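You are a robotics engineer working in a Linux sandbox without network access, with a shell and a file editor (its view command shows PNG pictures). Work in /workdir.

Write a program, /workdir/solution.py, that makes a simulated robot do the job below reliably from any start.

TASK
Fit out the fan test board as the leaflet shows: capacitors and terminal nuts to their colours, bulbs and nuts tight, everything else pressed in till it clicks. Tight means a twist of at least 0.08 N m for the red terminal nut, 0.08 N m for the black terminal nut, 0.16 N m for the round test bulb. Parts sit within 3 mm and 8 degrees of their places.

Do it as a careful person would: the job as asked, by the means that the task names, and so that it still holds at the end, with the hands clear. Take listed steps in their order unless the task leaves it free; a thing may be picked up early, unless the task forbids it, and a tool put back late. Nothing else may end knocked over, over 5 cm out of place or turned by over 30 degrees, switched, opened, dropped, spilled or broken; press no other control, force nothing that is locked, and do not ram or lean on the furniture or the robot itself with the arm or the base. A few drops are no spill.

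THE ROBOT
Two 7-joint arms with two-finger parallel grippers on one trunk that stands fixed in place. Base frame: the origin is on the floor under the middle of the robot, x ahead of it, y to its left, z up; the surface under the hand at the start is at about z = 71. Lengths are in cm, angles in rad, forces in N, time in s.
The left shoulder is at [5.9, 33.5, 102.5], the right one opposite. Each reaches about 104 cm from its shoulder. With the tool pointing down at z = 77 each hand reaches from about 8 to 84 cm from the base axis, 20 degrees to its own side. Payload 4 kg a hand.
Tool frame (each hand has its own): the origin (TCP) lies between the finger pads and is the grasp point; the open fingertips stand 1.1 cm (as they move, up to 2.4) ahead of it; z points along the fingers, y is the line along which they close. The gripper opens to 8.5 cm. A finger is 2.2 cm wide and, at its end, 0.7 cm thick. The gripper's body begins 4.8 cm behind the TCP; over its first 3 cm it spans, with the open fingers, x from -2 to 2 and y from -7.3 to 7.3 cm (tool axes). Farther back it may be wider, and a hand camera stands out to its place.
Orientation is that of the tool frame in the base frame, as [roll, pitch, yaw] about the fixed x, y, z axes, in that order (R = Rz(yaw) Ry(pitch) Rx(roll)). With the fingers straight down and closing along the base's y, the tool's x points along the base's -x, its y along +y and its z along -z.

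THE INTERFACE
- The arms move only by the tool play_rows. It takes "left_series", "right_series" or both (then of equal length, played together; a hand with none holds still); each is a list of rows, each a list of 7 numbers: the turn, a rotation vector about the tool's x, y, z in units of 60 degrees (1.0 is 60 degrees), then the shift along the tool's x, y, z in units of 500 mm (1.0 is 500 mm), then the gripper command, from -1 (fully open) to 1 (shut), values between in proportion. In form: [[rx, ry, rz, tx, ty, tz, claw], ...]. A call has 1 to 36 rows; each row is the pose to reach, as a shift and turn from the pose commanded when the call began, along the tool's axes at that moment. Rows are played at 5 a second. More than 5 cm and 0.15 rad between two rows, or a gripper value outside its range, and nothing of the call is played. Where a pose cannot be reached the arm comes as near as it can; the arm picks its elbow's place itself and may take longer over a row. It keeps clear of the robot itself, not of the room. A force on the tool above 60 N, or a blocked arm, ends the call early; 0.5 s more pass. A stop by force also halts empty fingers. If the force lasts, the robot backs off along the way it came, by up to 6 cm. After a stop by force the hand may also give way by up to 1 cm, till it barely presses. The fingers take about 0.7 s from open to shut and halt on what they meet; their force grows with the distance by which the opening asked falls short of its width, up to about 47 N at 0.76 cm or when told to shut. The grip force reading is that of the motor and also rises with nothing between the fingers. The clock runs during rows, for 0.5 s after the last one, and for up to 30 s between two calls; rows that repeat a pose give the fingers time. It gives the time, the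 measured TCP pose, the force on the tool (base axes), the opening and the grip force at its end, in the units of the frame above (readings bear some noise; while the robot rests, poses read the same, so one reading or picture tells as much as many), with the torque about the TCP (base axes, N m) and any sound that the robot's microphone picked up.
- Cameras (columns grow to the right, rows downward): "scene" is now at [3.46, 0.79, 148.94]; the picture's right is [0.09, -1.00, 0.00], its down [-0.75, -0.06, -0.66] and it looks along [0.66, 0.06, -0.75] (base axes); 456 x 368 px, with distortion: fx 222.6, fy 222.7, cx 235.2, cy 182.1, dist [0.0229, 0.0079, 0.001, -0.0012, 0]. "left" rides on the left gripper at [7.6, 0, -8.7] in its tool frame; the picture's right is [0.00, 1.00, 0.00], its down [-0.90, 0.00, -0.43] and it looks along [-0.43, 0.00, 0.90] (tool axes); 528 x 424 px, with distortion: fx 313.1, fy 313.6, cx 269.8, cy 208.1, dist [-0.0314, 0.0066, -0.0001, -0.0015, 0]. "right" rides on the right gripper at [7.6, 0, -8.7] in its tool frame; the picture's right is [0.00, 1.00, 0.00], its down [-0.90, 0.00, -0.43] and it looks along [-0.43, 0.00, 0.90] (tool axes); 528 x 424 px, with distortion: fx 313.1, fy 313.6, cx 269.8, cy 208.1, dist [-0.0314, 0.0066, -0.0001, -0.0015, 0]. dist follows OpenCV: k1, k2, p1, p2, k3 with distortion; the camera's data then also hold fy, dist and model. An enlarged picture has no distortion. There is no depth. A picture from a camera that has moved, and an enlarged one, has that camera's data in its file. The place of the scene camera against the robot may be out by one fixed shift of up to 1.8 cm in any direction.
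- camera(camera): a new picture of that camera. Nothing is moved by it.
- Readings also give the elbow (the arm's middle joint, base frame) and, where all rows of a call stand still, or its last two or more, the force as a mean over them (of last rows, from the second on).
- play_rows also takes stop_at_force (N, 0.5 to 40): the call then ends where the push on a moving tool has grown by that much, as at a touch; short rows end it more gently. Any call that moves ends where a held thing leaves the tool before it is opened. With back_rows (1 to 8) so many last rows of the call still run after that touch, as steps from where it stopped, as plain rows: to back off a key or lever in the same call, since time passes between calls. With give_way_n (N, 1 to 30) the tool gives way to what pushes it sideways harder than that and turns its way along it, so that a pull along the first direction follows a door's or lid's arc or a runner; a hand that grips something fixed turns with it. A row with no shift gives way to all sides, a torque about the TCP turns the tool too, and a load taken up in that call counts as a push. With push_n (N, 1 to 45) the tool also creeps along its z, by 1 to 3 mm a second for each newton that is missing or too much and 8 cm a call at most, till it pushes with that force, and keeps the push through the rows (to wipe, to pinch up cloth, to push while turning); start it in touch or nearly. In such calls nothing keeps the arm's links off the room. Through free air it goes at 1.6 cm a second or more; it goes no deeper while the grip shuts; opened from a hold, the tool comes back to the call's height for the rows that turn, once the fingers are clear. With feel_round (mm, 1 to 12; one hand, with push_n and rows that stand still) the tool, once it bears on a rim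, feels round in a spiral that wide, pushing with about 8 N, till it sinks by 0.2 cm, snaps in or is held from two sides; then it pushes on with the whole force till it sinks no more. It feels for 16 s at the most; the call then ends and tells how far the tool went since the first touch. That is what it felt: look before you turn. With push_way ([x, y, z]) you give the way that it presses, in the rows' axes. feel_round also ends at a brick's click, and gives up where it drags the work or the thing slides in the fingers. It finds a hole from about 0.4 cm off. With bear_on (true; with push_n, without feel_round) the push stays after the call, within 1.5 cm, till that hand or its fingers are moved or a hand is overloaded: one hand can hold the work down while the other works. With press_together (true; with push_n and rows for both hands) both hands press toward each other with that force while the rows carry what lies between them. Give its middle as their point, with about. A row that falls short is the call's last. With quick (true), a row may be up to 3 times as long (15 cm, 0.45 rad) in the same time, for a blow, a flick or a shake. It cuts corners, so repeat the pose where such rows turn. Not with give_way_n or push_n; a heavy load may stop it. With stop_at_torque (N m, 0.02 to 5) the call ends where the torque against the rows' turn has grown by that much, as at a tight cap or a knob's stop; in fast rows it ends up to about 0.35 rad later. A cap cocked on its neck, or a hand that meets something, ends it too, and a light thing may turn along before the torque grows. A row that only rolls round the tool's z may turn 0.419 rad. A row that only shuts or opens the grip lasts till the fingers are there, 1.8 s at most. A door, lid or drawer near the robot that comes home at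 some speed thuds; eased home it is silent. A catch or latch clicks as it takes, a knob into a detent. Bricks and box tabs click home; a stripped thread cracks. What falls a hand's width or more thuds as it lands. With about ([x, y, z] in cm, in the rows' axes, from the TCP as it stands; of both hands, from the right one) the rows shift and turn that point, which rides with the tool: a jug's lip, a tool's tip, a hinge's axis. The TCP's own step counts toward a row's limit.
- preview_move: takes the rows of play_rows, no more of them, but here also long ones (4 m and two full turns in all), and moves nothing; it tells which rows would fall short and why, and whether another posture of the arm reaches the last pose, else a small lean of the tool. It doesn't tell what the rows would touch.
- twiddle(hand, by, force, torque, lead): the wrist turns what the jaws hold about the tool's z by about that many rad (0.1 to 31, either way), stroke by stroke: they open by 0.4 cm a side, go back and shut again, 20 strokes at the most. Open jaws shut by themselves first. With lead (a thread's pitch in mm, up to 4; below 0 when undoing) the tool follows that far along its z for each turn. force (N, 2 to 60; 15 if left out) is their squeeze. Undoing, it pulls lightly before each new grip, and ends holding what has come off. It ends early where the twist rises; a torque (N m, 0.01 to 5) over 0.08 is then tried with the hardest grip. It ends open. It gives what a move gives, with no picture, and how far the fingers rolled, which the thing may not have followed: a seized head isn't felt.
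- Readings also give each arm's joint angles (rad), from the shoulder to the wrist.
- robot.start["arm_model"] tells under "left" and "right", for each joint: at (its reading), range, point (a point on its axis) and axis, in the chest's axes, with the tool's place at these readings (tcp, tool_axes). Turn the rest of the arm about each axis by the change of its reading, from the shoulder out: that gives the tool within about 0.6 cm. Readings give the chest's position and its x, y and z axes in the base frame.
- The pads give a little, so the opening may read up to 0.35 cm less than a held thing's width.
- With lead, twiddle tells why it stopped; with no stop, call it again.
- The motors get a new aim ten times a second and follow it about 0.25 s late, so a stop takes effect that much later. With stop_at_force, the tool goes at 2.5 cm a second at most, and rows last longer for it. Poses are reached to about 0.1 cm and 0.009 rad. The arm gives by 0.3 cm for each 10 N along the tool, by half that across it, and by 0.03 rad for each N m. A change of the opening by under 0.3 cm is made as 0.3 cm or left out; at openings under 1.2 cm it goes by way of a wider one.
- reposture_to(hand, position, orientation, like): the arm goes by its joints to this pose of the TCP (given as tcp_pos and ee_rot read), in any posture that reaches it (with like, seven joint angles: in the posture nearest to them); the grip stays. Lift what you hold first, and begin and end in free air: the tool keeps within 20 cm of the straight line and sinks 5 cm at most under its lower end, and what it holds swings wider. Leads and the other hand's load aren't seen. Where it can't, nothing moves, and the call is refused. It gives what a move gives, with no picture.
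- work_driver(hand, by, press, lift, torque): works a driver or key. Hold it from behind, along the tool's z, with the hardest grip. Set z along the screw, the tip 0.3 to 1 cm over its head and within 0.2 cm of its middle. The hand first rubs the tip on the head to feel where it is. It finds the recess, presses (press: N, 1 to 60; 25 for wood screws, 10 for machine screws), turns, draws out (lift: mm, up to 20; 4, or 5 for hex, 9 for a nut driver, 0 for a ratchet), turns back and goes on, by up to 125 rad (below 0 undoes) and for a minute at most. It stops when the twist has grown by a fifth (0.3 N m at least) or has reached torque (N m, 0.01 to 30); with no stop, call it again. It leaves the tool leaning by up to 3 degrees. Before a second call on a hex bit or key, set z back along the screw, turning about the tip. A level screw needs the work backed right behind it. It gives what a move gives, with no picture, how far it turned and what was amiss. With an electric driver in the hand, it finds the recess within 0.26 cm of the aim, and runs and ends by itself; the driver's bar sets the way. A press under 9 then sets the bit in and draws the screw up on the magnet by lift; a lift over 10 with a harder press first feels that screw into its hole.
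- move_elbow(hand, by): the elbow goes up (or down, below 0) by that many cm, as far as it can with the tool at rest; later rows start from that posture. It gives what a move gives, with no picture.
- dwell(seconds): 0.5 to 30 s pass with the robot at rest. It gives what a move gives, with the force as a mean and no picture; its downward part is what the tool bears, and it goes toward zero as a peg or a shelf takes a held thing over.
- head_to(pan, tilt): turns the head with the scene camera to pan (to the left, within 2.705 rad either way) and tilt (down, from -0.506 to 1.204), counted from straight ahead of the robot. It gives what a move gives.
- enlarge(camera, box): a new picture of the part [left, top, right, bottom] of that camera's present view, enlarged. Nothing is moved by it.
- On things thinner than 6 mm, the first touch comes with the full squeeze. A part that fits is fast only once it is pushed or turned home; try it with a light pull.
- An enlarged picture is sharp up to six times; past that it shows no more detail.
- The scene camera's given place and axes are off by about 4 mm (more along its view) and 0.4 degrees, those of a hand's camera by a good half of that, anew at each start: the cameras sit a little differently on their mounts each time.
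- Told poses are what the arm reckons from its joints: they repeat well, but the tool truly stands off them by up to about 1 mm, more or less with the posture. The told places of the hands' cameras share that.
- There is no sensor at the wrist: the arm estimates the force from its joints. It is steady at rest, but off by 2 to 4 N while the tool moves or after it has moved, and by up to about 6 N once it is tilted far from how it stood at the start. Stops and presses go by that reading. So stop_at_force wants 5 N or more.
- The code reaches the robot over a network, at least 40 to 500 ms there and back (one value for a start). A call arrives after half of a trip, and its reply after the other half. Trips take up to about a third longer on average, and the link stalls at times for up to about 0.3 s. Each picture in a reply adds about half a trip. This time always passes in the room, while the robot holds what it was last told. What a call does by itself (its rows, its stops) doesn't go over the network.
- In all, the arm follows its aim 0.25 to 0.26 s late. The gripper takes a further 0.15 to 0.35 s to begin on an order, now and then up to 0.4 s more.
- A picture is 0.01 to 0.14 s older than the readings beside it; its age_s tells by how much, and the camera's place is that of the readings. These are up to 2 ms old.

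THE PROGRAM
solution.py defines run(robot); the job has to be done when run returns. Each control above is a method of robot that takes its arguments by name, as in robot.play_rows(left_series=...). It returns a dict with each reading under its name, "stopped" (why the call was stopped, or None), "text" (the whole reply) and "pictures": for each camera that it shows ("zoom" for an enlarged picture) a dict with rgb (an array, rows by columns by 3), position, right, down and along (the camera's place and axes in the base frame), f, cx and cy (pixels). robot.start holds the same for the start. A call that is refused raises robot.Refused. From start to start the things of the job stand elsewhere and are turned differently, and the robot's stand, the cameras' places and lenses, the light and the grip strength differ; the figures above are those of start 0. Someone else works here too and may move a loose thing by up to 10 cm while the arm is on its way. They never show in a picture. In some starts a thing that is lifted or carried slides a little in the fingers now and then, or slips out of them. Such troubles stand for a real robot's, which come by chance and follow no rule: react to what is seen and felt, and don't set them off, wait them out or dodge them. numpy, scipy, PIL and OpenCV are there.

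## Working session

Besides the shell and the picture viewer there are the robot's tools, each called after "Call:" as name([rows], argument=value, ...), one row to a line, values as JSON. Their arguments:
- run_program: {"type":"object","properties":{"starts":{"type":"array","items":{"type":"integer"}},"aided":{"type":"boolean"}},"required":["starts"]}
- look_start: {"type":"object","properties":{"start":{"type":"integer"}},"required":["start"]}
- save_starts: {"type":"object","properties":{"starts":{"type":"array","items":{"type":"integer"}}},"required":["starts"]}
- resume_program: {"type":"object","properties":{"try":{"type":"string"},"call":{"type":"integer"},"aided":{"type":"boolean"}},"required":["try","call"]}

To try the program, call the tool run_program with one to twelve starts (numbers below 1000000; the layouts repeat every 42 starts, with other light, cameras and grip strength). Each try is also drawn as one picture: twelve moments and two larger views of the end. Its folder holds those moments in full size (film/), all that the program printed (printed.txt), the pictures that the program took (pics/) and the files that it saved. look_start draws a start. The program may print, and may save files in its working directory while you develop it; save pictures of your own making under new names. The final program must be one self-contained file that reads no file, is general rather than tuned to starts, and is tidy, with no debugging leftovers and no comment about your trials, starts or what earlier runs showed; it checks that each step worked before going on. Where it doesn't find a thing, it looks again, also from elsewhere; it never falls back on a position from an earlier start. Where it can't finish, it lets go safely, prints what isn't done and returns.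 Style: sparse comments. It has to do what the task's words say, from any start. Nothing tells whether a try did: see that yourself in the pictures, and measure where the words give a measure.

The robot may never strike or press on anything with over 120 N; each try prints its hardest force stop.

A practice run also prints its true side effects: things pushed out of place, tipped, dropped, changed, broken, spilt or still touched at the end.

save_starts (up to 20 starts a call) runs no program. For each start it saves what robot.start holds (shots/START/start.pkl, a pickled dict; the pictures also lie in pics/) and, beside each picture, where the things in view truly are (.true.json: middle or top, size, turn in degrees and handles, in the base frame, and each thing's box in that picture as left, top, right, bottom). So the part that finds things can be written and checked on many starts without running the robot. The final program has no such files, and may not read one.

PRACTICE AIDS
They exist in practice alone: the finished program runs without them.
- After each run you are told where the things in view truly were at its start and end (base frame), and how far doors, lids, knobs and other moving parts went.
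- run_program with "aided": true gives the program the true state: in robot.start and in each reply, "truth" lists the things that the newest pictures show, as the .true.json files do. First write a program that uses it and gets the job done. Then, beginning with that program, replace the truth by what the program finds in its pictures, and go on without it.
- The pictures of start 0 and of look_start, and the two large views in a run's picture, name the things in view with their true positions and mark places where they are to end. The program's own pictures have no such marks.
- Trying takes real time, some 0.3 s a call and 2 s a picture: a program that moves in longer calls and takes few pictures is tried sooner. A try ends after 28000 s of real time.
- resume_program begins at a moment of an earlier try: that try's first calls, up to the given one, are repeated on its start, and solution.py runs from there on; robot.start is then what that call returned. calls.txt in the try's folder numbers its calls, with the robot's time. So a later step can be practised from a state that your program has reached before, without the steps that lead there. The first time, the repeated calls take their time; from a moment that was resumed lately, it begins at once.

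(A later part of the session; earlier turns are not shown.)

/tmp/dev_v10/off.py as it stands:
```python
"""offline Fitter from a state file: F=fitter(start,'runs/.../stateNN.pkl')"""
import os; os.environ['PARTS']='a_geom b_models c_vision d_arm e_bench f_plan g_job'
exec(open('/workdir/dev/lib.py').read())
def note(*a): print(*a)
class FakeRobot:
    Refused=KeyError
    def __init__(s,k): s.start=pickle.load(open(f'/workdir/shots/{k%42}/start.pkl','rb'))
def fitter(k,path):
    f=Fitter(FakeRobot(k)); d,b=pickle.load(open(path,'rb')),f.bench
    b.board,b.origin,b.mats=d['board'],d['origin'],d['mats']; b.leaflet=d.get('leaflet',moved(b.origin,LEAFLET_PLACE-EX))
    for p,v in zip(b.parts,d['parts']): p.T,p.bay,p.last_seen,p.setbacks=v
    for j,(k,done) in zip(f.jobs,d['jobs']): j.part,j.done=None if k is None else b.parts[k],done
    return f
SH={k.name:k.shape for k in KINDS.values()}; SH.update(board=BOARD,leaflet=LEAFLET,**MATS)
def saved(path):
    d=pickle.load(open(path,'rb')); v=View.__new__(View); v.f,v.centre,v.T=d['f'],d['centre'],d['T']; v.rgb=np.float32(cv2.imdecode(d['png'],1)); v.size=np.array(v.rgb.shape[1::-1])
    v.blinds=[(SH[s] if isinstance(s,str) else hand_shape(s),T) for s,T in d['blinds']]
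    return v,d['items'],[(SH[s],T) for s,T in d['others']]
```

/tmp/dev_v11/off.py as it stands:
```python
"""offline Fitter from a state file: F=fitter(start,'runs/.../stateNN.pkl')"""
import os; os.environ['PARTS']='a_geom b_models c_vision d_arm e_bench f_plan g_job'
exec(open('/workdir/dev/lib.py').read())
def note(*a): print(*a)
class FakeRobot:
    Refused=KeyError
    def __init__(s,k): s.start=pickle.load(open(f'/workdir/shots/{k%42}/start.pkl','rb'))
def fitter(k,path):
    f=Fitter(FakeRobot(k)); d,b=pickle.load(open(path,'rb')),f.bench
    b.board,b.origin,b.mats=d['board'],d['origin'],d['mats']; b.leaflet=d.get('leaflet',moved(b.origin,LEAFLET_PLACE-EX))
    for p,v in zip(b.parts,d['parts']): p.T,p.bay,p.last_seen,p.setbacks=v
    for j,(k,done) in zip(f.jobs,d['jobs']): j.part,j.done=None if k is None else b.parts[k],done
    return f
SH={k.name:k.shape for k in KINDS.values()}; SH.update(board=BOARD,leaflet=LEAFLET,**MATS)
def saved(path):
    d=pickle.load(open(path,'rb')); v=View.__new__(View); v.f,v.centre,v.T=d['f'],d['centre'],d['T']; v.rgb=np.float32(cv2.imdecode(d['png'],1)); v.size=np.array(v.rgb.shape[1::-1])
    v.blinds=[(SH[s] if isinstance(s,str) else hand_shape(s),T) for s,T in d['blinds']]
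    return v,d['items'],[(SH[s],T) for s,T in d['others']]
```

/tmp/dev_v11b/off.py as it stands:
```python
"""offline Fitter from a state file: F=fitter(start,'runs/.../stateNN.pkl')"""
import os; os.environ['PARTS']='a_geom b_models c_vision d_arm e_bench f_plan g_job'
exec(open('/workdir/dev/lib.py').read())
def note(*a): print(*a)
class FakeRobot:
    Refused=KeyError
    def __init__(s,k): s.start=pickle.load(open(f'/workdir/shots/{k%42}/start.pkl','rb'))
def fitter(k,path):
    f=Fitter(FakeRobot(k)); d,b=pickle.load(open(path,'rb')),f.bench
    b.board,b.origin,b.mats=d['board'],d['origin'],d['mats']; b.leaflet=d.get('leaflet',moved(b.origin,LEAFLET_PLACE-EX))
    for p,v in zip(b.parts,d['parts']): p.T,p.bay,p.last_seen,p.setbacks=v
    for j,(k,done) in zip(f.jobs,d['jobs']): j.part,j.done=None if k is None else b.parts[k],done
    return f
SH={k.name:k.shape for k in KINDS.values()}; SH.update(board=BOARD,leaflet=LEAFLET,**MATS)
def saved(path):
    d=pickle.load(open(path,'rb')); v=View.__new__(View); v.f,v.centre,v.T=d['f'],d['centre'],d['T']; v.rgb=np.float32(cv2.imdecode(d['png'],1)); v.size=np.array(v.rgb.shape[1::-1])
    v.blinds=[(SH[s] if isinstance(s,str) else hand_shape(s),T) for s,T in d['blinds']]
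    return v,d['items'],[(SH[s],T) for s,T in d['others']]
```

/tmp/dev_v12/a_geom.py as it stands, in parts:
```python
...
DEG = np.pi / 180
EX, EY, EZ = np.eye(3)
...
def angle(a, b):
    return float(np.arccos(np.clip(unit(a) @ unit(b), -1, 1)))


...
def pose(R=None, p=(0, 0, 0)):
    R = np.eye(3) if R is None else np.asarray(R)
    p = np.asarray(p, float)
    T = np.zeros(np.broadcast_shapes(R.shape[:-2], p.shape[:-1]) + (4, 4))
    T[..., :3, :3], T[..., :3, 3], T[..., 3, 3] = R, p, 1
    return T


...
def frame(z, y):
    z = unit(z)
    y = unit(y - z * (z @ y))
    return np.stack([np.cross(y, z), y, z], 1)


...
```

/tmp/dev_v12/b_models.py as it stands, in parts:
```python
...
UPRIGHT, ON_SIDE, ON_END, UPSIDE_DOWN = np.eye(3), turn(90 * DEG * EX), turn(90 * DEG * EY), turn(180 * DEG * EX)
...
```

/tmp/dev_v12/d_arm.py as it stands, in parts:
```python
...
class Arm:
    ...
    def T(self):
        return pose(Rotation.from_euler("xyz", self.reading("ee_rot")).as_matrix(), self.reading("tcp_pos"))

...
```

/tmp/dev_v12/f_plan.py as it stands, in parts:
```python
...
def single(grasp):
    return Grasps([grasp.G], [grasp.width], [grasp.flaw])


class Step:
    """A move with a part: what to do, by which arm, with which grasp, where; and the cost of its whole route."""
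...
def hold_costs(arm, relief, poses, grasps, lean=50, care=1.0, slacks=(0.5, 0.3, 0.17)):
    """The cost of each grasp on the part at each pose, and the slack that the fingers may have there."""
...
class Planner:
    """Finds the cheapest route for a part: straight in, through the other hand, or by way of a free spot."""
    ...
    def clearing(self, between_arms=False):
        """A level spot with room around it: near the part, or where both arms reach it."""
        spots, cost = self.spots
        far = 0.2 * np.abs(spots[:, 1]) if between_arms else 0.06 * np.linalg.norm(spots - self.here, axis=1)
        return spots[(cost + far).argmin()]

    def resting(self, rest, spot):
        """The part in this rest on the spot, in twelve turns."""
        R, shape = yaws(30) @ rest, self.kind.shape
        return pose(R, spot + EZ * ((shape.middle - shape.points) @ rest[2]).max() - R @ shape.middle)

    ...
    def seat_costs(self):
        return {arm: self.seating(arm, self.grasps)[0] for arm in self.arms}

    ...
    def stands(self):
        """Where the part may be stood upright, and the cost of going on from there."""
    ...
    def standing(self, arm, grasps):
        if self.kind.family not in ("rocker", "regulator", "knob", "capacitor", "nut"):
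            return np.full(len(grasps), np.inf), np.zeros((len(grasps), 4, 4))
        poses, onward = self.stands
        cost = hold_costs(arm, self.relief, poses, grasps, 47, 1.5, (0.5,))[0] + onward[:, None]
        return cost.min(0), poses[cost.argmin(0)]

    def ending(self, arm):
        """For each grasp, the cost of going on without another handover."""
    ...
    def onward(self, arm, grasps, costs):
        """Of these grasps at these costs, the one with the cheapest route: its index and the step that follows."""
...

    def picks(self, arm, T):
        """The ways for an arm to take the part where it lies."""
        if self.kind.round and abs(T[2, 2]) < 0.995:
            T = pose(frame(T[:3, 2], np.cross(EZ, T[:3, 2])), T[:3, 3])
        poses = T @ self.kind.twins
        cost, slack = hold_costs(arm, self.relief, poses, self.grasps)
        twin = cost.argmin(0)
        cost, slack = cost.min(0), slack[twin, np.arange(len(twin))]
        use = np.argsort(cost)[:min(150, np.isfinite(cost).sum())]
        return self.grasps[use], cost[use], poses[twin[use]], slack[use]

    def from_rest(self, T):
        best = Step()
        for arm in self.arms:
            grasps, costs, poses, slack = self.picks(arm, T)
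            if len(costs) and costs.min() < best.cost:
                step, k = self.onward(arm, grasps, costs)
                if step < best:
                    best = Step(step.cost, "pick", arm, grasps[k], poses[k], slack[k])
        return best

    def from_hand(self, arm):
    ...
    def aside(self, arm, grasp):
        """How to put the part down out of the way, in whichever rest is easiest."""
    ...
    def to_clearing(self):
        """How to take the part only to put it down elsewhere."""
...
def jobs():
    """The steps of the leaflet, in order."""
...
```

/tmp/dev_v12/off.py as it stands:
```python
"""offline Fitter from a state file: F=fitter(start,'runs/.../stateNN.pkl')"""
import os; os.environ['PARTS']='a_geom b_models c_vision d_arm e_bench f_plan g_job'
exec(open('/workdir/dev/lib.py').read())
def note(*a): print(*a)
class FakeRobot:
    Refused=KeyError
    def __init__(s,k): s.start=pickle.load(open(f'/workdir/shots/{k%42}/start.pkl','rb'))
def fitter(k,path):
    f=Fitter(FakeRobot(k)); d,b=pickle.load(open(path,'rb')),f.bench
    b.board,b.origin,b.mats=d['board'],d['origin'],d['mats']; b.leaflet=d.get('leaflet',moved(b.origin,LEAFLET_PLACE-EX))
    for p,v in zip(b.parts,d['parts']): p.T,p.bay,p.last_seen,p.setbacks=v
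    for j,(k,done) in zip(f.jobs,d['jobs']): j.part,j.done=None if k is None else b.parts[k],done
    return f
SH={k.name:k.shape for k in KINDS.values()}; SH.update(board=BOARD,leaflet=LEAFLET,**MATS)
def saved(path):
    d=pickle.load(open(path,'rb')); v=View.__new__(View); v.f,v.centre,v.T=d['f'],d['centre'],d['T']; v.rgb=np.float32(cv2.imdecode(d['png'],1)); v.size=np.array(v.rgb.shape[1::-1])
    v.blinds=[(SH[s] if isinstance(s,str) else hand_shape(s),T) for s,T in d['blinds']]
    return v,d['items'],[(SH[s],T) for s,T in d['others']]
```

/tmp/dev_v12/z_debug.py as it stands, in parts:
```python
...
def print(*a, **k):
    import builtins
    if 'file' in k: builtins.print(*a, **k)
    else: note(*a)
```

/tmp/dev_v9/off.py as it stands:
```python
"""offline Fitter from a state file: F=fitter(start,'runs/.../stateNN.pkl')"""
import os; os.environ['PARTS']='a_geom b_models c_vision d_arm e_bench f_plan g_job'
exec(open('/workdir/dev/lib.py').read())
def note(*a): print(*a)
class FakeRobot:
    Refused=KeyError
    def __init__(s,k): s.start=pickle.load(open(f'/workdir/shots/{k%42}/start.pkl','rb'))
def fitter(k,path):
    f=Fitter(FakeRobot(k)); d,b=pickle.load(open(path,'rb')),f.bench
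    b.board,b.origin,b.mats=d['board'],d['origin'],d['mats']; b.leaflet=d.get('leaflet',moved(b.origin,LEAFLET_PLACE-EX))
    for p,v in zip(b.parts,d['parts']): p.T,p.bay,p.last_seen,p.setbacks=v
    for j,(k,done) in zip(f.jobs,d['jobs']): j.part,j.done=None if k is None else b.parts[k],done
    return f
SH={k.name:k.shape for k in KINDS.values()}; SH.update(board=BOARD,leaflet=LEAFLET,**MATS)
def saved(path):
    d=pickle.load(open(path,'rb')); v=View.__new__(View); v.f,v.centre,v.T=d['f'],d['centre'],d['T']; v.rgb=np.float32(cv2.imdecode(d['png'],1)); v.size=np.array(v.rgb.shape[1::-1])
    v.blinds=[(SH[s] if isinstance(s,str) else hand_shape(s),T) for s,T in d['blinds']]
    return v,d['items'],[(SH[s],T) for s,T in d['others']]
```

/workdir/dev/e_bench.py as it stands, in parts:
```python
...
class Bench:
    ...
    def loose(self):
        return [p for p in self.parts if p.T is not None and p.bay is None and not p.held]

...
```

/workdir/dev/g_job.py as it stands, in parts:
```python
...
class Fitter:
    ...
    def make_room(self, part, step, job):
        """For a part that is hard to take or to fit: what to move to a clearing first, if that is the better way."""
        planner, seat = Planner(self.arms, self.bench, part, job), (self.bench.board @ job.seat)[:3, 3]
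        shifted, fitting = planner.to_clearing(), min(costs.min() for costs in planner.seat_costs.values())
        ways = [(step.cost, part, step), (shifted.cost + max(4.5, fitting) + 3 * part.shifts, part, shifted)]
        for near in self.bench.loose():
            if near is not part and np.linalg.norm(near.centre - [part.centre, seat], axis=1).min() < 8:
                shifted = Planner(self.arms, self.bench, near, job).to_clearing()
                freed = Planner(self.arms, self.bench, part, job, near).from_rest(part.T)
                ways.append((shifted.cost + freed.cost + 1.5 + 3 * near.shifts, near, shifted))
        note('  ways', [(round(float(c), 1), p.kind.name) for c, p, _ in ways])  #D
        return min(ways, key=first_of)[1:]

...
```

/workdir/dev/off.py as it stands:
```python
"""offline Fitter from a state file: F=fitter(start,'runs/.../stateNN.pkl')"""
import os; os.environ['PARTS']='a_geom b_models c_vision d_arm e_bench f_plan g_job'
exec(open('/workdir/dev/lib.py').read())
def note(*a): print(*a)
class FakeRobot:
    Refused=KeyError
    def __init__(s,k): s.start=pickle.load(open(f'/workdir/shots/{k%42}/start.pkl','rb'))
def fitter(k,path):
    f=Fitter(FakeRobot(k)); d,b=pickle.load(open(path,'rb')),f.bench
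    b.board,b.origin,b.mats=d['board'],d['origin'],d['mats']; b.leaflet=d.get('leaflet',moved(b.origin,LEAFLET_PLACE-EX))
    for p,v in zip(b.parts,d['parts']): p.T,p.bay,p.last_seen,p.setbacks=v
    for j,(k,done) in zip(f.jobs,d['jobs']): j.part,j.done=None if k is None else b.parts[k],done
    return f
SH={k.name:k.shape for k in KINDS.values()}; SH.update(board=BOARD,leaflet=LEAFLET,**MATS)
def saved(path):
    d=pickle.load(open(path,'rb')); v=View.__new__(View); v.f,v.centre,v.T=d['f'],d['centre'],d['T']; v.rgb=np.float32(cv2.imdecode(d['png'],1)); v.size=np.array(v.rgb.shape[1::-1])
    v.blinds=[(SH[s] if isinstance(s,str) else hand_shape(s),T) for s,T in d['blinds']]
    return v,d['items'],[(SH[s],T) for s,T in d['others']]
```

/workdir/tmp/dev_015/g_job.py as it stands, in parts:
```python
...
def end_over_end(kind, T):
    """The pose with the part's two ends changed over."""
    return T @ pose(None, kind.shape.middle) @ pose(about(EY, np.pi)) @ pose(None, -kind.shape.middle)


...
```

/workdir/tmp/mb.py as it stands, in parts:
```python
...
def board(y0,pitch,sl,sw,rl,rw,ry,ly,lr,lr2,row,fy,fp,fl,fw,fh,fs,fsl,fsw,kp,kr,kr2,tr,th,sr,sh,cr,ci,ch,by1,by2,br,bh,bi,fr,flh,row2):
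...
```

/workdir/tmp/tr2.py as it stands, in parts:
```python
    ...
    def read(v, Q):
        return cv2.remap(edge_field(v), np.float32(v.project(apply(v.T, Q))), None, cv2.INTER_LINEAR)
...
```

```bash
cd /workdir && sed -n 1,118p dev/b_models.py; sed -n 147,185p dev/b_models.py; sed -n 218,246p dev/f_plan.py
```

```text
# ---------------------------------------------------------------- the things of the job

ROW = 7.2
BAYS = -0.4 - 4.3 * np.arange(4)
FUSE_BAYS = 4.6 + 4.2 * np.arange(3)
TERMINALS = {"red": -9.2, "black": -13.5}
SOCKETS = (5.5, 12.2)
RING_COLOURS = ("white", "yellow", "blue", "green")
TABLE_HEIGHT, BOARD_HEIGHT, MAT_HEIGHT = 71.0, 4.5, 0.8


def board_shape():
    """Origin in the middle of the plate's top, x away from the robot."""
    s = Shape(0.3).block((22, 32, BOARD_HEIGHT), (0, 0, -BOARD_HEIGHT / 2), "any", edges=False)
    s.window((22, 32), (0, 0, 0), "plate", 0.6, 2.0).window((4.02, 4.42), (0, 11.2, 0), "brown", 0.1, 1.2)
    s.disc(0.6, 0.01, "any", (0, 5)).disc(0.9, 0.01, "any", (0, 5))
    for y, colour in zip(BAYS, RING_COLOURS):
        s.window((4.02, 2.22), (0, y, 0), "brown", 0.1, 1.1)
        s.lathe([(1.5, 0), (1.5, 1.4)], colour, (ROW, y), bare=(0, 2)).disc(1.22, 1.4, "any", (ROW, y))
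    for y, x in itertools.product(BAYS[:2], (-0.95, 0.95)):
        s.disc(0.19, 0.01, "any", (x - ROW, y)).disc(0.41, 0.01, "brass", (x - ROW, y))
    for colour, y in TERMINALS.items():
        s.lathe([(1.1, 0), (1.1, 0.5)], colour, (-ROW, y)).lathe([(0.3, 0.5), (0.3, 1.8)], "brass", (-ROW, y))
    for y in FUSE_BAYS:
        s.block((5.2, 2.4, 1.4), (-ROW, y, 0.7), "any", edges=False)
        s.window((5.2, 2.4), (-ROW, y, 1.4), "white", 0.4, 1.2)
    for y in SOCKETS:
        s.lathe([(2.7, 0), (2.7, 0.4)], "white", (ROW, y))
        s.lathe([(1.9, 0.4), (1.9, 2.95)], "white", (ROW, y), bare=(2,)).disc(1.47, 2.95, "any", (ROW, y))
    return s.finish()


def rocker_shape():
    s = Shape().block((4.0, 2.2, 2.6), (0, 0, 1.3), "white", 0.06)
    for k in (-1, 1):
        s.block((1.9, 1.6, 0.6), (0.6 * k, 0, 2.68), "white", R=turn(-0.13 * k * EY))
    return s.finish()


def regulator_shape():
    s = Shape().block((4.0, 4.4, 2.6), (0, 0, 1.3), "cream", 0.06)
    return s.lathe([(0.3, 2.6), (0.3, 3.8)], "steel").finish()


def knob_shape():
    s = Shape(0.18).lathe([(1.3, 0), (1.22, 1.68), (0.98, 1.8)], "black", bare=(3,))
    return s.disc(0.79, 1.8, "white", weight=3).finish()


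def lens_shape():
    s = Shape(0.14).lathe([(0.5, 0), (0.6, 0.1), (0.6, 0.97)], "black")
    return s.lathe([(0.85, 0.97), (0.85, 1.9), (0.62, 2.45), (0.1, 2.6)], "red").finish()


def capacitor_shape(colour):
    s = Shape().lathe([(1.2, 0), (1.2, 4.44), (1.07, 4.6)], colour, bare=(0, 3))
    return s.disc(0.98, 4.6, "dark", weight=8).disc(0.98, 0, colour, up=-1, weight=8, rim=False).finish()


def fuse_shape():
    s = Shape(0.2).block((4.6, 2.0, 1.4), (0, 0, 0.7), "white", 0.3).block((3.3, 1.2, 1.3), (0, 0, 1.75), "white", 0.3)
    for x in (-1.4, 1.4):
        s.block((0.8, 0.12, 1.3), (x, 0, -0.45), "brass")
    return s.finish()


def link_shape():
    s = Shape(0.18).block((3.2, 1.4, 2.3), (0, 0, 1.05), "black", 0.25)
    for x in (-0.95, 0.95):
        s.lathe([(0.08, -1.3), (0.19, -1.1), (0.19, 0.1)], "brass", (x, 0))
    return s.finish()


def nut_shape(colour):
    s = Shape(0.18).lathe([(1.24, 0), (1.24, 1.6)], colour)
    return s.disc(0.41, 1.6, "any").disc(0.41, 0, "any", up=-1).finish()


def bulb_shape():
    s = Shape(0.22).lathe([(0.45, 0), (1.3, 0.68), (1.3, 2.56)], "steel").lathe([(1.28, 2.56), (1.63, 3.9)], "white")
    return s.ball(2.25, 5.35, "white").finish()


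MAT_SIZE = (27.0, 25.5)
MAT_PLACES = {side: np.array([-6.3, y, MAT_HEIGHT - BOARD_HEIGHT]) for side, y in (("left", 30.5), ("right", -30.5))}
LEAFLET_PLACE = np.array([21.3, -3.5, -BOARD_HEIGHT])
HOLDERS = {"lens": [(-7.5, -7.5)], "fuse": [(0.5, -8), (0.5, 0), (0.5, 8)], "link": [(-8, 3.5), (-8, 9.5)],
           "bulb": [(9.5, -5), (9.5, 5)]}


def mat_shape(side):
    """Origin in the middle of the top; the holders stand on it."""
    s = Shape(0.4).block((*MAT_SIZE, MAT_HEIGHT), (0, 0, -MAT_HEIGHT / 2), "any", edges=False)
    s.window(MAT_SIZE, (0, 0, 0), "mat", 0.3, 2.5)
    if side == "right":
        return s.block((2.6, 2.6, 1.05), (*HOLDERS["lens"][0], 0.525), "brown", 0.1).finish()
    for (x, y), (dx, length) in itertools.product(HOLDERS["fuse"], ((-2.12, 0.4), (0, 1.6), (2.12, 0.4))):
        s.block((length, 1.6, 1.3), (x + dx, y, 0.65), "brown", 0.08)
    for at in HOLDERS["link"]:
        s.block((3.4, 1.6, 1.3), (*at, 0.65), "brown", 0.1)
    for at in HOLDERS["bulb"]:
        s.lathe([(1.97, 0), (1.97, 2.0)], "brown", at, bare=(0, 2))
    return s.finish()


def leaflet_shape():
    """The sheet on its stand; origin on the table, in the middle of its foot."""
    s, up = Shape(0.6), 31 * about(EY, 29 * DEG) @ EZ
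    corners, front = np.array([21.5 * EY, -21.5 * EY, up - 21.5 * EY, up + 21.5 * EY]), unit(np.cross(up, EY))
    s._hull(np.vstack([corners, corners[:2] + 22 * EX]))
    for a, b in zip(corners, np.roll(corners, -1, 0)):
        s.line(a, b, front, front, "white", flat=True)
        s._skin(a + (b - a) * spaced(20, 1)[:, None] + 0.6 * unit(np.cross(front, b - a)), front, "white")
    return s.finish()


@functools.lru_cache(None)
def hand_shape(opening):
    s = Shape()
    for size, centre, R in hand_boxes(opening)[:13]:
        s.block(size, centre, "any", R=R, edges=False)
    return s.finish()


UPRIGHT, ON_SIDE, ON_END, UPSIDE_DOWN = np.eye(3), turn(90 * DEG * EX), turn(90 * DEG * EY), turn(180 * DEG * EX)


class Kind:
    """A sort of part, with the ways it may lie: the usual ones and those after a fall."""

    def __init__(self, name, shape, colour, is_round, usual, fallen, in_holder=None):
        self.name, self.shape, self.colour, self.round = name, shape, COLOURS.index(colour), is_round
        self.family = name.split()[-1]
        self.usual, self.rests, self.in_holder = usual, usual + fallen, in_holder
        self.twins = pose(yaws(15 if is_round else 180))
        inside = np.stack(np.meshgrid(*[np.arange(a + 0.1, b, 0.25) for a, b in zip(shape.low, shape.high)]), -1)
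        self.core = inside[shape.distance(inside) < -0.2]

    def differ(self, A, B):
        """The shift and the turn between two poses, leaving out what makes no difference to the part."""
        turned = angle(A[:3, 2], B[:3, 2]) if self.round else min(gap(A @ S, B)[1] for S in self.twins)
        return np.linalg.norm(apply(A, self.shape.middle) - apply(B, self.shape.middle)), turned


KINDS = {k.name: k for k in [
    Kind("rocker", rocker_shape(), "white", False, [UPRIGHT, ON_SIDE], [ON_END, UPSIDE_DOWN]),
    Kind("regulator", regulator_shape(), "cream", False, [UPRIGHT], [ON_SIDE, ON_END, turn(148 * DEG * EX)]),
    Kind("knob", knob_shape(), "black", True, [UPRIGHT], [ON_SIDE, UPSIDE_DOWN]),
    Kind("lens", lens_shape(), "red", True, [ON_SIDE], [UPRIGHT], 0.05),
    *[Kind(c + " capacitor", capacitor_shape(c), c, True, [ON_SIDE, UPRIGHT], [UPSIDE_DOWN]) for c in RING_COLOURS],
    Kind("fuse", fuse_shape(), "white", False, [ON_SIDE], [ON_END, UPSIDE_DOWN, turn(48 * DEG * EX)], 1.3),
    Kind("link", link_shape(), "black", False, [ON_SIDE], [ON_END, UPSIDE_DOWN], 1.3),
    *[Kind(c + " nut", nut_shape(c), c, True, [UPRIGHT], [ON_SIDE]) for c in ("red", "black")],
    Kind("bulb", bulb_shape(), "white", True, [turn(79 * DEG * EX)], [], 0.1)]}
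BOARD, LEAFLET, MATS = board_shape(), leaflet_shape(), {side: mat_shape(side) for side in ("right", "left")}
        slack[use] = room
    return cost, slack


def relay(kind, givers, giving, takers, taking):
    """The cheapest way to pass the part between two hands: the cost, the giver's index and the taker's grasp."""
    twins = kind.twins[::6] if kind.round else kind.twins
    i, j = (np.argsort(c)[:n][np.isfinite(np.sort(c)[:n])] for c, n in ((giving, 90), (taking, 90)))
    i, j, k = (a.ravel() for a in np.meshgrid(i, j, np.arange(len(twins))))
    offset = inv(givers.G[i]) @ twins[k] @ takers.G[j]
    apart = np.arccos(offset[:, 2, 2].clip(-1, 1)) / DEG
    bound = giving[i] + taking[j] + HANDOVER + ((apart - 115) / 70) ** 2
    order = np.array([n for n in np.argsort(bound) if apart[n] > 74], int)
    best = np.inf, None, None
    for batch in np.split(order, np.arange(250, len(order), 250)):
        if not len(batch) or bound[batch[0]] > best[0] - 0.1:
            break
        for a, b in set(zip(givers.width[i[batch]], takers.width[j[batch]])):
            n, cloud = batch[(givers.width[i[batch]] == a) & (takers.width[j[batch]] == b)], hand_cloud(b, 0.45)
            n = n[hand_distance(a, apply(offset[n], cloud[:160])) > 0.2][:40]
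            if len(n):
                room = np.minimum(hand_distance(a, apply(offset[n], cloud)),
                                  hand_distance(a + 0.8, apply(offset[n], hand_cloud(b, 0.0))) + 0.1)
                cost = np.where(room > 0.2, bound[n] + 3 * (0.6 - room).clip(0), np.inf)
                m = n[cost.argmin()]
                if cost.min() < best[0]:
                    best = cost.min(), i[m], Grasps(twins[k[m]] @ takers.G[j[m]], b, takers.flaw[j[m]])
    return best
```

```bash
cd /workdir && cat > tmp/nutside.py <<'E'
import sys
exec(open('/workdir/dev/off.py').read())
def note(*a): pass
np.set_printoptions(suppress=True, precision=2, linewidth=200)
def show(s): 
    if not s.action: return 'none'
    tool=None if s.T is None else s.T@s.grasp.G
    return f"{s.action} {s.arm.side} {s.cost:.1f} w{float(s.grasp.width)} flaw {float(s.grasp.flaw):.1f} G_z {s.grasp.G[:3,2].round(2)} G_p {s.grasp.G[:3,3].round(2)} "+('' if tool is None else f"at {tool[:3,3].round(1)} tilt {angle(tool[:3,2],-EZ)/DEG:.0f}")
run,k=sys.argv[1],int(sys.argv[2])
for n in (16,17):
    F=fitter(k,f'runs/{run}/dbg/state{n:02d}.pkl'); b=F.bench; job=F.jobs[n]
    part=next((p for p in b.loose() if p.kind is job.kind),None)
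    P=Planner(F.arms,b,part,job); T=P.resting(ON_SIDE,P.clearing(True))[1]; part.T=T; P=Planner(F.arms,b,part,job)
    print(job.kind.name,T[:3,3],'grasps',len(P.grasps),'seat',[P.seat_costs[a].min() for a in F.arms],'stands',P.stands[1][[0,12]],P.stands[0][[0,12],:3,3])
    for arm in F.arms:
        g,c,poses,sl=P.picks(arm,T)
        print(' ',arm.side,'picks',len(c),c[:3],'standing',np.sort(P.standing(arm,g)[0]+c)[:3],'ending',np.sort(P.ending(arm))[:3], np.isfinite(P.ending(arm)).sum())
        step,kk=P.onward(arm,g,c); print('    ',show(step)); 
        if kk is not None: print('       pick',show(Step(c[kk],'pick',arm,g[kk],poses[kk])))
G=P.grasps
import collections
print(collections.Counter((float(w),round(float(z),2)) for w,z in zip(G.width,G.G[:,2,2])))
E
python3 tmp/nutside.py 031_start196 28; grep -lE "nut" runs/0[23]*/log.txt | wc -l; awk '/=====/{j=$0} /> (set down|shift|hand over)/{if (j ~ /nut/) print FILENAME, $0}' runs/0[23]*/log.txt | grep -v "tilt 0" | cut -c1-200 | tail -30
```

```text
red nut [37.11  0.67 72.22] grasps 900 seat [np.float64(0.8603016528785452), np.float64(0.8549997288241491)] stands [3.97 4.57] [[37.51  0.98 71.  ]
 [37.51 -0.02 71.  ]]
  left picks 150 [0.18 0.18 0.25] standing [inf inf inf] ending [0.86 0.92 1.37] 20
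     none
       pick pick left 0.2 w2.44 flaw 0.2 G_z [-1.  0. -0.] G_p [1.53 0.   0.8 ] at [37.5 -0.  73.7] tilt 0
  right picks 150 [0.18 0.2  0.25] standing [inf inf inf] ending [0.85 0.91 1.37] 20
     none
       pick pick right 0.2 w2.44 flaw 0.2 G_z [1. 0. 0.] G_p [-1.53  0.    0.8 ] at [37.5 -0.  73.7] tilt 0
black nut [37.11  0.67 72.22] grasps 900 seat [np.float64(4.386912581176761), np.float64(0.8549999695860977)] stands [3.97 4.57] [[40.51  9.98 71.6 ]
 [37.51 -0.02 71.  ]]
  left picks 150 [0.18 0.18 0.25] standing [inf inf inf] ending [4.39 4.43 4.61] 35
     none
       pick pick left 0.2 w2.44 flaw 0.2 G_z [-1.  0. -0.] G_p [1.53 0.   0.8 ] at [37.5 -0.  73.8] tilt 0
  right picks 150 [0.18 0.2  0.25] standing [inf inf inf] ending [0.85 0.91 1.5 ] 20
     hand over left 9.1 w2.44 flaw 0.8 G_z [-0.   -0.5  -0.87] G_p [0.   0.72 2.95] 
       pick pick right 1.0 w2.44 flaw 0.9 G_z [-0.97  0.    0.26] G_p [ 1.69  0.   -0.58] at [36.8  1.2 73.9] tilt 15
Counter({(1.6, 0.0): 352, (2.44, -0.87): 50, (2.44, 0.87): 50, (2.44, -0.97): 48, (2.44, -0.71): 48, (2.44, -0.5): 48, (2.44, 0.5): 48, (2.44, 0.71): 48, (2.44, 0.97): 48, (2.44, -0.26): 40, (2.44, 0.26): 40, (2.44, -0.0): 30, (2.44, -1.0): 25, (2.44, 1.0): 25})
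101
runs/020_start4/log.txt  6755.3  > shift left 0.9 w 2.44 (array([55.5, 25.1, 74.5]), 'tilt', 0) 0.5
runs/020_start4/log.txt  6767.1  > set down left 0.5 w 2.44 (array([55.5, 25. , 74.4]), 'tilt', 0) 0.5
runs/020_start4/log.txt  6777.8  > shift left 0.9 w 2.44 (array([55.5, 24.9, 74.5]), 'tilt', 0) 0.5
runs/020_start4/log.txt  6789.3  > set down left 0.5 w 2.44 (array([55.5, 25. , 74.4]), 'tilt', 0) 0.5
runs/020_start4/log.txt  6799.6  > shift left 0.9 w 2.44 (array([55.5, 25. , 74.5]), 'tilt', 0) 0.5
runs/020_start4/log.txt  6812.1  > set down left 0.5 w 2.44 (array([55.5, 25. , 74.4]), 'tilt', 0) 0.5
runs/020_start4/log.txt  6824.2  > shift left 0.9 w 2.44 (array([55.5, 25. , 74.5]), 'tilt', 0) 0.5
runs/020_start4/log.txt  6833.7  > set down left 0.5 w 2.44 (array([55.5, 25. , 74.5]), 'tilt', 0) 0.5
runs/021_start1/log.txt  1469.9  > set down left 5.4 w 2.44 (array([52.1, -0.2, 73.6]), 'tilt', 0) 0.5
runs/021_start15/log.txt  1575.9  > set down left 4.1 w 2.44 (array([52.5,  9.9, 73.7]), 'tilt', 0) 0.5
runs/021_start3/log.txt  1638.0  > set down left 4.8 w 2.44 (array([52.6,  0. , 73.7]), 'tilt', 0) 0.5
runs/021_start4/log.txt  1377.4  > set down left 6.0 w 2.44 (array([52.5,  0. , 73.5]), 'tilt', 0) 0.5
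runs/022_start45/log.txt  1535.6  > set down left 5.0 w 2.44 (array([52.5,  0.1, 73.8]), 'tilt', 0) 0.5
runs/022_start52/log.txt  1418.8  > set down left 4.7 w 2.44 (array([56.5, 15. , 74.5]), 'tilt', 0) 0.5
runs/022_start55/log.txt  1463.6  > set down left 5.4 w 2.44 (array([52.6,  9.1, 73.5]), 'tilt', 0) 0.5
runs/022_start57/log.txt  1229.5  > set down left 4.2 w 2.44 (array([52.6, 10. , 73.7]), 'tilt', 0) 0.5
runs/022_start59/log.txt  1345.9  > set down left 4.2 w 2.44 (array([52.4,  7.9, 73.7]), 'tilt', 0) 0.5
runs/023_start20/log.txt  1503.4  > set down left 4.9 w 2.44 (array([52.4, 20. , 74.5]), 'tilt', 0) 0.5
runs/029_start130/log.txt  1388.4  > set down left 5.2 w 2.44 (array([52.3,  0. , 73.6]), 'tilt', 0) 0.5
runs/029_start136/log.txt  2801.1  > set down left 4.7 w 2.44 (array([56.5, 14.9, 74.6]), 'tilt', 0) 0.5
runs/029_start146/log.txt  1511.1  > set down left 5.0 w 2.44 (array([52.4, 20. , 74.5]), 'tilt', 0) 0.5
runs/030_start129/log.txt  1480.8  > set down left 6.0 w 2.44 (array([52.5,  0.1, 73.6]), 'tilt', 0) 0.5
runs/030_start136/log.txt  1342.2  > set down left 4.7 w 2.44 (array([56.5, 15.1, 74.5]), 'tilt', 0) 0.5
runs/030_start139/log.txt  1426.7  > set down left 4.6 w 2.44 (array([52.5,  9. , 73.6]), 'tilt', 0) 0.5
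runs/030_start141/log.txt  1052.3  > set down left 4.6 w 2.44 (array([52.6, 10. , 73.6]), 'tilt', 0) 0.5
runs/030_start143/log.txt  1559.2  > set down left 4.6 w 2.44 (array([52.5,  9. , 73.6]), 'tilt', 0) 0.5
runs/034_start41/log.txt  1405.4  > set down left 4.4 w 2.44 (array([57.4, 12.1, 74.5]), 'tilt', 0) 0.5
runs/034_start41/log.txt  1611.4  > set down left 4.8 w 2.44 (array([52.5,  0.1, 73.7]), 'tilt', 0) 0.5
runs/036_start209/log.txt  1503.3  > set down left 4.4 w 2.44 (array([57.6, 12. , 74.5]), 'tilt', 0) 0.5
runs/036_start209/log.txt  1711.4  > set down left 5.2 w 2.44 (array([52.5, -0.1, 73.6]), 'tilt', 0) 0.5
```

```bash
cd /workdir && cat >> tmp/nutside.py <<'E'
for arm in F.arms:
    T2 = pose(frame(T[:3, 2], np.cross(EZ, T[:3, 2])), T[:3, 3]); poses=T2@P.kind.twins
    c,sl=hold_costs(arm,P.relief,poses,G); c=c.min(0); st=P.standing(arm,G)[0]
    for z in (-0.87,-0.71,-0.5):
        m=(G.width==2.44)&(np.abs(G.G[:,2,2]-z)<0.02)
        print(arm.side,z,'pick finite',np.isfinite(c[m]).sum(),c[m].min(),'stand finite',np.isfinite(st[m]).sum(),st[m].min(),'both',(c+st)[m].min(), 'rank',(c<c[m].min()).sum())
        if np.isfinite((c+st)[m].min()):
            k=np.nonzero(m)[0][(c+st)[m].argmin()]; print('     ',G.G[k][:3,3],G.G[k][:3,2],G.flaw[k])
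E
python3 tmp/nutside.py 031_start196 28 | tail -9
```

```text
     hand over left 9.1 w2.44 flaw 0.8 G_z [-0.   -0.5  -0.87] G_p [0.   0.72 2.95] 
       pick pick right 1.0 w2.44 flaw 0.9 G_z [-0.97  0.    0.26] G_p [ 1.69  0.   -0.58] at [36.8  1.2 73.9] tilt 15
Counter({(1.6, 0.0): 352, (2.44, -0.87): 50, (2.44, 0.87): 50, (2.44, -0.97): 48, (2.44, -0.71): 48, (2.44, -0.5): 48, (2.44, 0.5): 48, (2.44, 0.71): 48, (2.44, 0.97): 48, (2.44, -0.26): 40, (2.44, 0.26): 40, (2.44, -0.0): 30, (2.44, -1.0): 25, (2.44, 1.0): 25})
left -0.87 pick finite 0 inf stand finite 14 5.223908360035995 both inf rank 392
left -0.71 pick finite 0 inf stand finite 10 5.894137075507803 both inf rank 392
left -0.5 pick finite 28 1.1885763952456616 stand finite 0 inf both inf rank 60
right -0.87 pick finite 0 inf stand finite 14 5.223908360035994 both inf rank 399
right -0.71 pick finite 1 3.7093187370356233 stand finite 10 5.899864027157049 both inf rank 396
right -0.5 pick finite 28 0.7131764625833371 stand finite 0 inf both inf rank 32
```

```bash
cd /workdir && sed -i 's/cost = hold_costs(arm, self.relief, poses, grasps, 47, 1.5, (0.5,))\[0\] + onward\[:, None\]/cost = hold_costs(arm, self.relief, poses, grasps, 62, 1.5, (0.5,))[0] + onward[:, None]/' dev/f_plan.py && cat > tmp/nutside2.py <<'E'
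import sys
exec(open('/workdir/dev/off.py').read())
def note(*a): pass
np.set_printoptions(suppress=True, precision=2, linewidth=200)
for run in sys.argv[1:]:
  k=int(run.split('start')[1])
  for n in (5,16,17):
    F=fitter(k,f'runs/{run}/dbg/state{n:02d}.pkl'); b=F.bench; job=F.jobs[n]
    part=next((p for p in b.loose() if p.kind is job.kind),None)
    P=Planner(F.arms,b,part,job); out=[]
    for T in P.resting(ON_SIDE,P.clearing(False))[::2]:
        part.T=T; Q=Planner(F.arms,b,part,job); s=Q.from_rest(T)
        nxt=Q.onward(s.arm,single(s.grasp),np.zeros(1))[0] if s.action else s
        out.append(f"{s.cost:.1f}{str(nxt.action)[0]}")
    print(run,b.board[:2,3],job.kind.name,T[:2,3],*out,flush=True)
E
(python3 tmp/nutside2.py 031_start196 036_start200 036_start203 & python3 tmp/nutside2.py 036_start205 036_start207 036_start209; wait)
```

```text
036_start205 [65.46 -0.97] knob [ 62.31 -32.57] 6.1h 6.1h 6.1h 6.1h 6.1h 6.1h
031_start196 [ 55.46 -11.02] knob [ 43.29 -32.57] 6.1h 6.1h 6.6h 6.1h 6.1h 6.1h
036_start205 [65.49 -0.91] red nut [55.22 25.38] infN 9.2s 7.6h 9.2s infN 9.2s
036_start205 [65.34 -1.03] black nut [55.22 25.38] infN 9.8s 8.3h 9.8s infN 9.8s
031_start196 [ 55.45 -10.99] red nut [38.21  4.38] 9.9s infN infN 9.5s infN 9.9s
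031_start196 [ 55.59 -11.09] black nut [42.21 15.38] 9.1h 9.1h 9.1h 9.1h 9.1h 9.1h
036_start200 [ 60.6  -11.02] knob [ 62.33 -48.56] 6.1h 6.1h 6.1h 6.1h 6.1h 6.1h
036_start207 [55.5   3.97] knob [ 47.3  -26.54] 6.1h 6.1h 6.5h 6.1h 6.1h 6.1h
036_start200 [ 60.51 -11.06] red nut [43.25 16.39] 9.2s 9.2s 9.2s 9.2s 9.2s 9.2s
036_start207 [55.43  3.98] red nut [42.22 30.41] 9.2s 9.2s 9.2s 9.2s infN 9.2s
036_start200 [ 60.55 -11.01] black nut [46.25 16.39] 9.2s 9.1h 9.1h 9.1h 9.1h 9.2s
036_start207 [55.53  3.99] black nut [41.22 25.41] 9.2s infN 9.2s 9.2s 9.3s 9.2s
036_start209 [ 70.16 -10.97] knob [ 57.33 -40.61] 6.1h 6.1h 6.1h 6.1h 6.1h 6.1h
036_start203 [55.46 -1.03] knob [ 44.32 -23.59] 6.1h 6.1h 6.1h 6.1h 6.1h 6.1h
036_start209 [ 70.1  -10.99] red nut [58.24 12.34] 9.2s 9.1h 9.1h 9.1h 9.2s 9.2s
036_start203 [55.48 -1.01] red nut [43.23 27.36] 9.2s 9.2s 9.2s 9.2s infN 9.2s
036_start209 [ 70.31 -11.01] black nut [59.24 16.34] infN 10.0h 9.7h 9.7h 9.8s 9.8s
036_start203 [55.63 -1.12] black nut [43.23 21.36] 9.2s infN 9.2s 9.2s 9.2s 9.2s
```

```bash
cd /workdir && python3 - <<'E'
p='dev/g_job.py'; s=open(p).read()
old=s[s.index("        shifted, fitting = planner.to_clearing()"):s.index("        for near in self.bench.loose():\n            if near is not part")]
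s=s.replace(old,'''        ways, shifted = [(step.cost, part, step)], planner.to_clearing()
        if shifted.action:
            onward = planner.from_rest(planner.aside(shifted.arm, shifted.grasp).T)
            ways.append((shifted.cost + np.clip(onward.cost + 1, 4.5, 13) + 3 * part.shifts, part, shifted))
''')
open(p,'w').write(s)
p='dev/f_plan.py'; s=open(p).read()
s=s.replace('''        poses = T @ self.kind.twins
        cost, slack = hold_costs(arm, self.relief, poses, self.grasps)
''','''        poses = T @ self.kind.twins
        if self.kind.family == "nut" and T[2, 2] < 0.5:  # either face may come on top
            poses = np.vstack([poses, end_over_end(T, self.kind.shape.high[2]) @ self.kind.twins])
        cost, slack = hold_costs(arm, self.relief, poses, self.grasps)
''')
open(p,'w').write(s)
E
(python3 tmp/nutside2.py 031_start196 036_start203 & python3 tmp/nutside2.py 036_start205 036_start209; wait) | grep nut; python3 tmp/loop448.py | head -8; grep -n "def pose" -A12 dev/a_geom.py;  grep -n "def frame" -A8 dev/a_geom.py
```

```text
036_start205 [65.49 -0.91] red nut [55.22 25.38] 9.2s 9.2s 9.2s 9.2s 9.2s 9.2s
036_start205 [65.34 -1.03] black nut [55.22 25.38] 9.8s 9.8s 9.8s 9.8s 9.8s 9.8s
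031_start196 [ 55.45 -10.99] red nut [38.21  4.38] 9.4s infN 9.9s 9.5s infN 9.9s
031_start196 [ 55.59 -11.09] black nut [42.21 15.38] 9.1h 9.1h 9.1h 9.1h 9.1h 9.1h
036_start209 [ 70.1  -10.99] red nut [58.24 12.34] 9.1h 9.1h 9.1h 9.1h 9.1h 9.1h
036_start209 [ 70.31 -11.01] black nut [59.24 16.34] 9.7h 9.8s 9.7h 9.7h 9.8s 9.7h
036_start203 [55.48 -1.01] red nut [43.23 27.36] 9.2s 9.2s 9.2s 9.2s 9.2s 9.2s
036_start203 [55.63 -1.12] black nut [43.23 21.36] 9.2s 9.2s 9.2s 9.2s 9.2s 9.2s
bad 0 it 0 pick left 6.1 w2.54 G_z [-0.97  0.    0.26] at [36.6 -3.5 73.9] tilt 15
bad 1 it 0 pick left 6.8 w2.54 G_z [-0.97  0.    0.26] at [36.6 -3.5 73.9] tilt 15
  ways [(6.8, 'knob'), (8.1, 'knob')]
    -> knob pick left 6.8 w2.54 G_z [-0.97  0.    0.26] at [36.6 -3.5 73.9] tilt 15
bad 2 it 0 pick left 6.8 w2.54 G_z [-0.97  0.    0.26] at [36.6 -3.5 73.9] tilt 15
  ways [(6.8, 'knob'), (8.1, 'knob')]
    -> knob pick left 6.8 w2.54 G_z [-0.97  0.    0.26] at [36.6 -3.5 73.9] tilt 15
bad 3 it 0 pick left 6.8 w2.54 G_z [-0.97  0.    0.26] at [36.6 -3.5 73.9] tilt 15
59:def pose(R=None, p=(0, 0, 0)):
60-    R = np.eye(3) if R is None else np.asarray(R)
61-    p = np.asarray(p, float)
62-    T = np.zeros(np.broadcast_shapes(R.shape[:-2], p.shape[:-1]) + (4, 4))
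63-    T[..., :3, :3], T[..., :3, 3], T[..., 3, 3] = R, p, 1
64-    return T
65-
66-
67-def shift(x=0.0, y=0.0, z=0.0):
68-    return pose(None, (x, y, z))
69-
70-
71-def moved(T, d):
84:def frame(z, y):
85-    z = unit(z)
86-    y = unit(y - z * (z @ y))
87-    return np.stack([np.cross(y, z), y, z], 1)
88-
89-
90-def gap(A, B):
91-    return float(np.linalg.norm(A[:3, 3] - B[:3, 3])), float(np.linalg.norm(rotvec(A[:3, :3].T @ B[:3, :3])))
92-
```

```bash
cd /workdir && python3 - <<'E'
p='dev/f_plan.py'; s=open(p).read()
s=s.replace('''    def picks(self, arm, T):
        """The ways for an arm to take the part where it lies."""''','''    def picks(self, arm, T, most=150):
        """The handiest ways for an arm to take the part where it lies."""''')
s=s.replace("use = np.argsort(cost)[:min(150, np.isfinite(cost).sum())]","use = np.argsort(cost)[:min(most, np.isfinite(cost).sum())]")
s=s.replace('''    def from_rest(self, T):
        best = Step()
        for arm in self.arms:
            grasps, costs, poses, slack = self.picks(arm, T)
            if len(costs) and costs.min() < best.cost:
                step, k = self.onward(arm, grasps, costs)
                if step < best:
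                    best = Step(step.cost, "pick", arm, grasps[k], poses[k], slack[k])
        return best
''','''    def from_rest(self, T, most=150):
        best, has_more = Step(), False
        for arm in self.arms:
            grasps, costs, poses, slack = self.picks(arm, T, most)
            has_more |= len(costs) == most
            if len(costs) and costs.min() < best.cost:
                step, k = self.onward(arm, grasps, costs)
                if step < best:
                    best = Step(step.cost, "pick", arm, grasps[k], poses[k], slack[k])
        return self.from_rest(T, 4 * most) if has_more and not best.action else best
''')
open(p,'w').write(s)
E
time python3 tmp/nutside2.py 031_start196 | grep nut
```

```text
031_start196 [ 55.45 -10.99] red nut [38.21  4.38] 9.4s 13.4s 9.9s 9.5s 13.4s 9.9s
031_start196 [ 55.59 -11.09] black nut [42.21 15.38] 9.1h 9.1h 9.1h 9.1h 9.1h 9.1h
real	1m30.498s
user	1m30.623s
sys	0m0.068s
```

```bash
cd /workdir && python3 - <<'E'
p='dev/f_plan.py'; s=open(p).read()
s=s.replace('''    def picks(self, arm, T, most=150):
        """The handiest ways for an arm to take the part where it lies."""''','''    def picks(self, arm, T):
        """The ways for an arm to take the part where it lies."""''')
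s=s.replace("[:min(most, np.isfinite(cost).sum())]","[:min(150, np.isfinite(cost).sum())]")
s=s.replace('''    def from_rest(self, T, most=150):
        best, has_more = Step(), False''','''    def from_rest(self, T):
        best = Step()''').replace("self.picks(arm, T, most)\n            has_more |= len(costs) == most\n","self.picks(arm, T)\n").replace("        return self.from_rest(T, 4 * most) if has_more and not best.action else best\n","        return best\n")
open(p,'w').write(s)
E
diff /tmp/dev_v12/f_plan.py dev/f_plan.py; awk '$1>625 && $1<700' runs/023_start30/log.txt | cut -c1-200 | head -30
```

```text
324c324
<         cost = hold_costs(arm, self.relief, poses, grasps, 47, 1.5, (0.5,))[0] + onward[:, None]
---
>         cost = hold_costs(arm, self.relief, poses, grasps, 62, 1.5, (0.5,))[0] + onward[:, None]
366a367,368
>         if self.kind.family == "nut" and T[2, 2] < 0.5:  # either face may come on top
>             poses = np.vstack([poses, end_over_end(T, self.kind.shape.high[2]) @ self.kind.twins])
  632.3 SETBACK the left hand missed the white capacitor
  633.3  > hand over left 5.1 w 2.4  0.5
  635.0   in hand 0.1 failed failed [0.38 0.38] [-5.7 -5.2 -2.9] [-0.09 -0.05  0.67] [-0.  10.   0.3] SLID
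  635.0  > hand over left 4.5 w 2.4  0.5
  638.5   in hand 0.05 None slid [0.19 0.19] [-7.6 -3.7] [-0.18 -0.01 -0.78] [-0.   1.   0.1] SLID
  638.5  > hand over left 4.8 w 2.4  0.5
  640.8   in hand 0.04 None None [0.57 0.57] [-5.] [-0.   -0.02 -0.02] [-0.  -0.1  0.1] 
  649.5   taker sees 0.03 [ 0.02 -0.02  0.01]
  660.6 SETBACK the left hand missed the white capacitor
  683.6   board moved [-0.13 -0.21  0.01] [-0. -0. -0.]
  683.6 inspect [ 53.94 -13.85  71.  ] missing []
  683.6  > pick right 6.1 w 2.4 (array([ 54.7, -14. ,  74.6]), 'tilt', 18) 0.5
  693.1   sees 0.72 [0.05 0.01]
  699.7   in hand 0.54 new new  [4.3 5.1] [-0.06  0.04 -0.02] [-0.  -0.3  0. ] 
```

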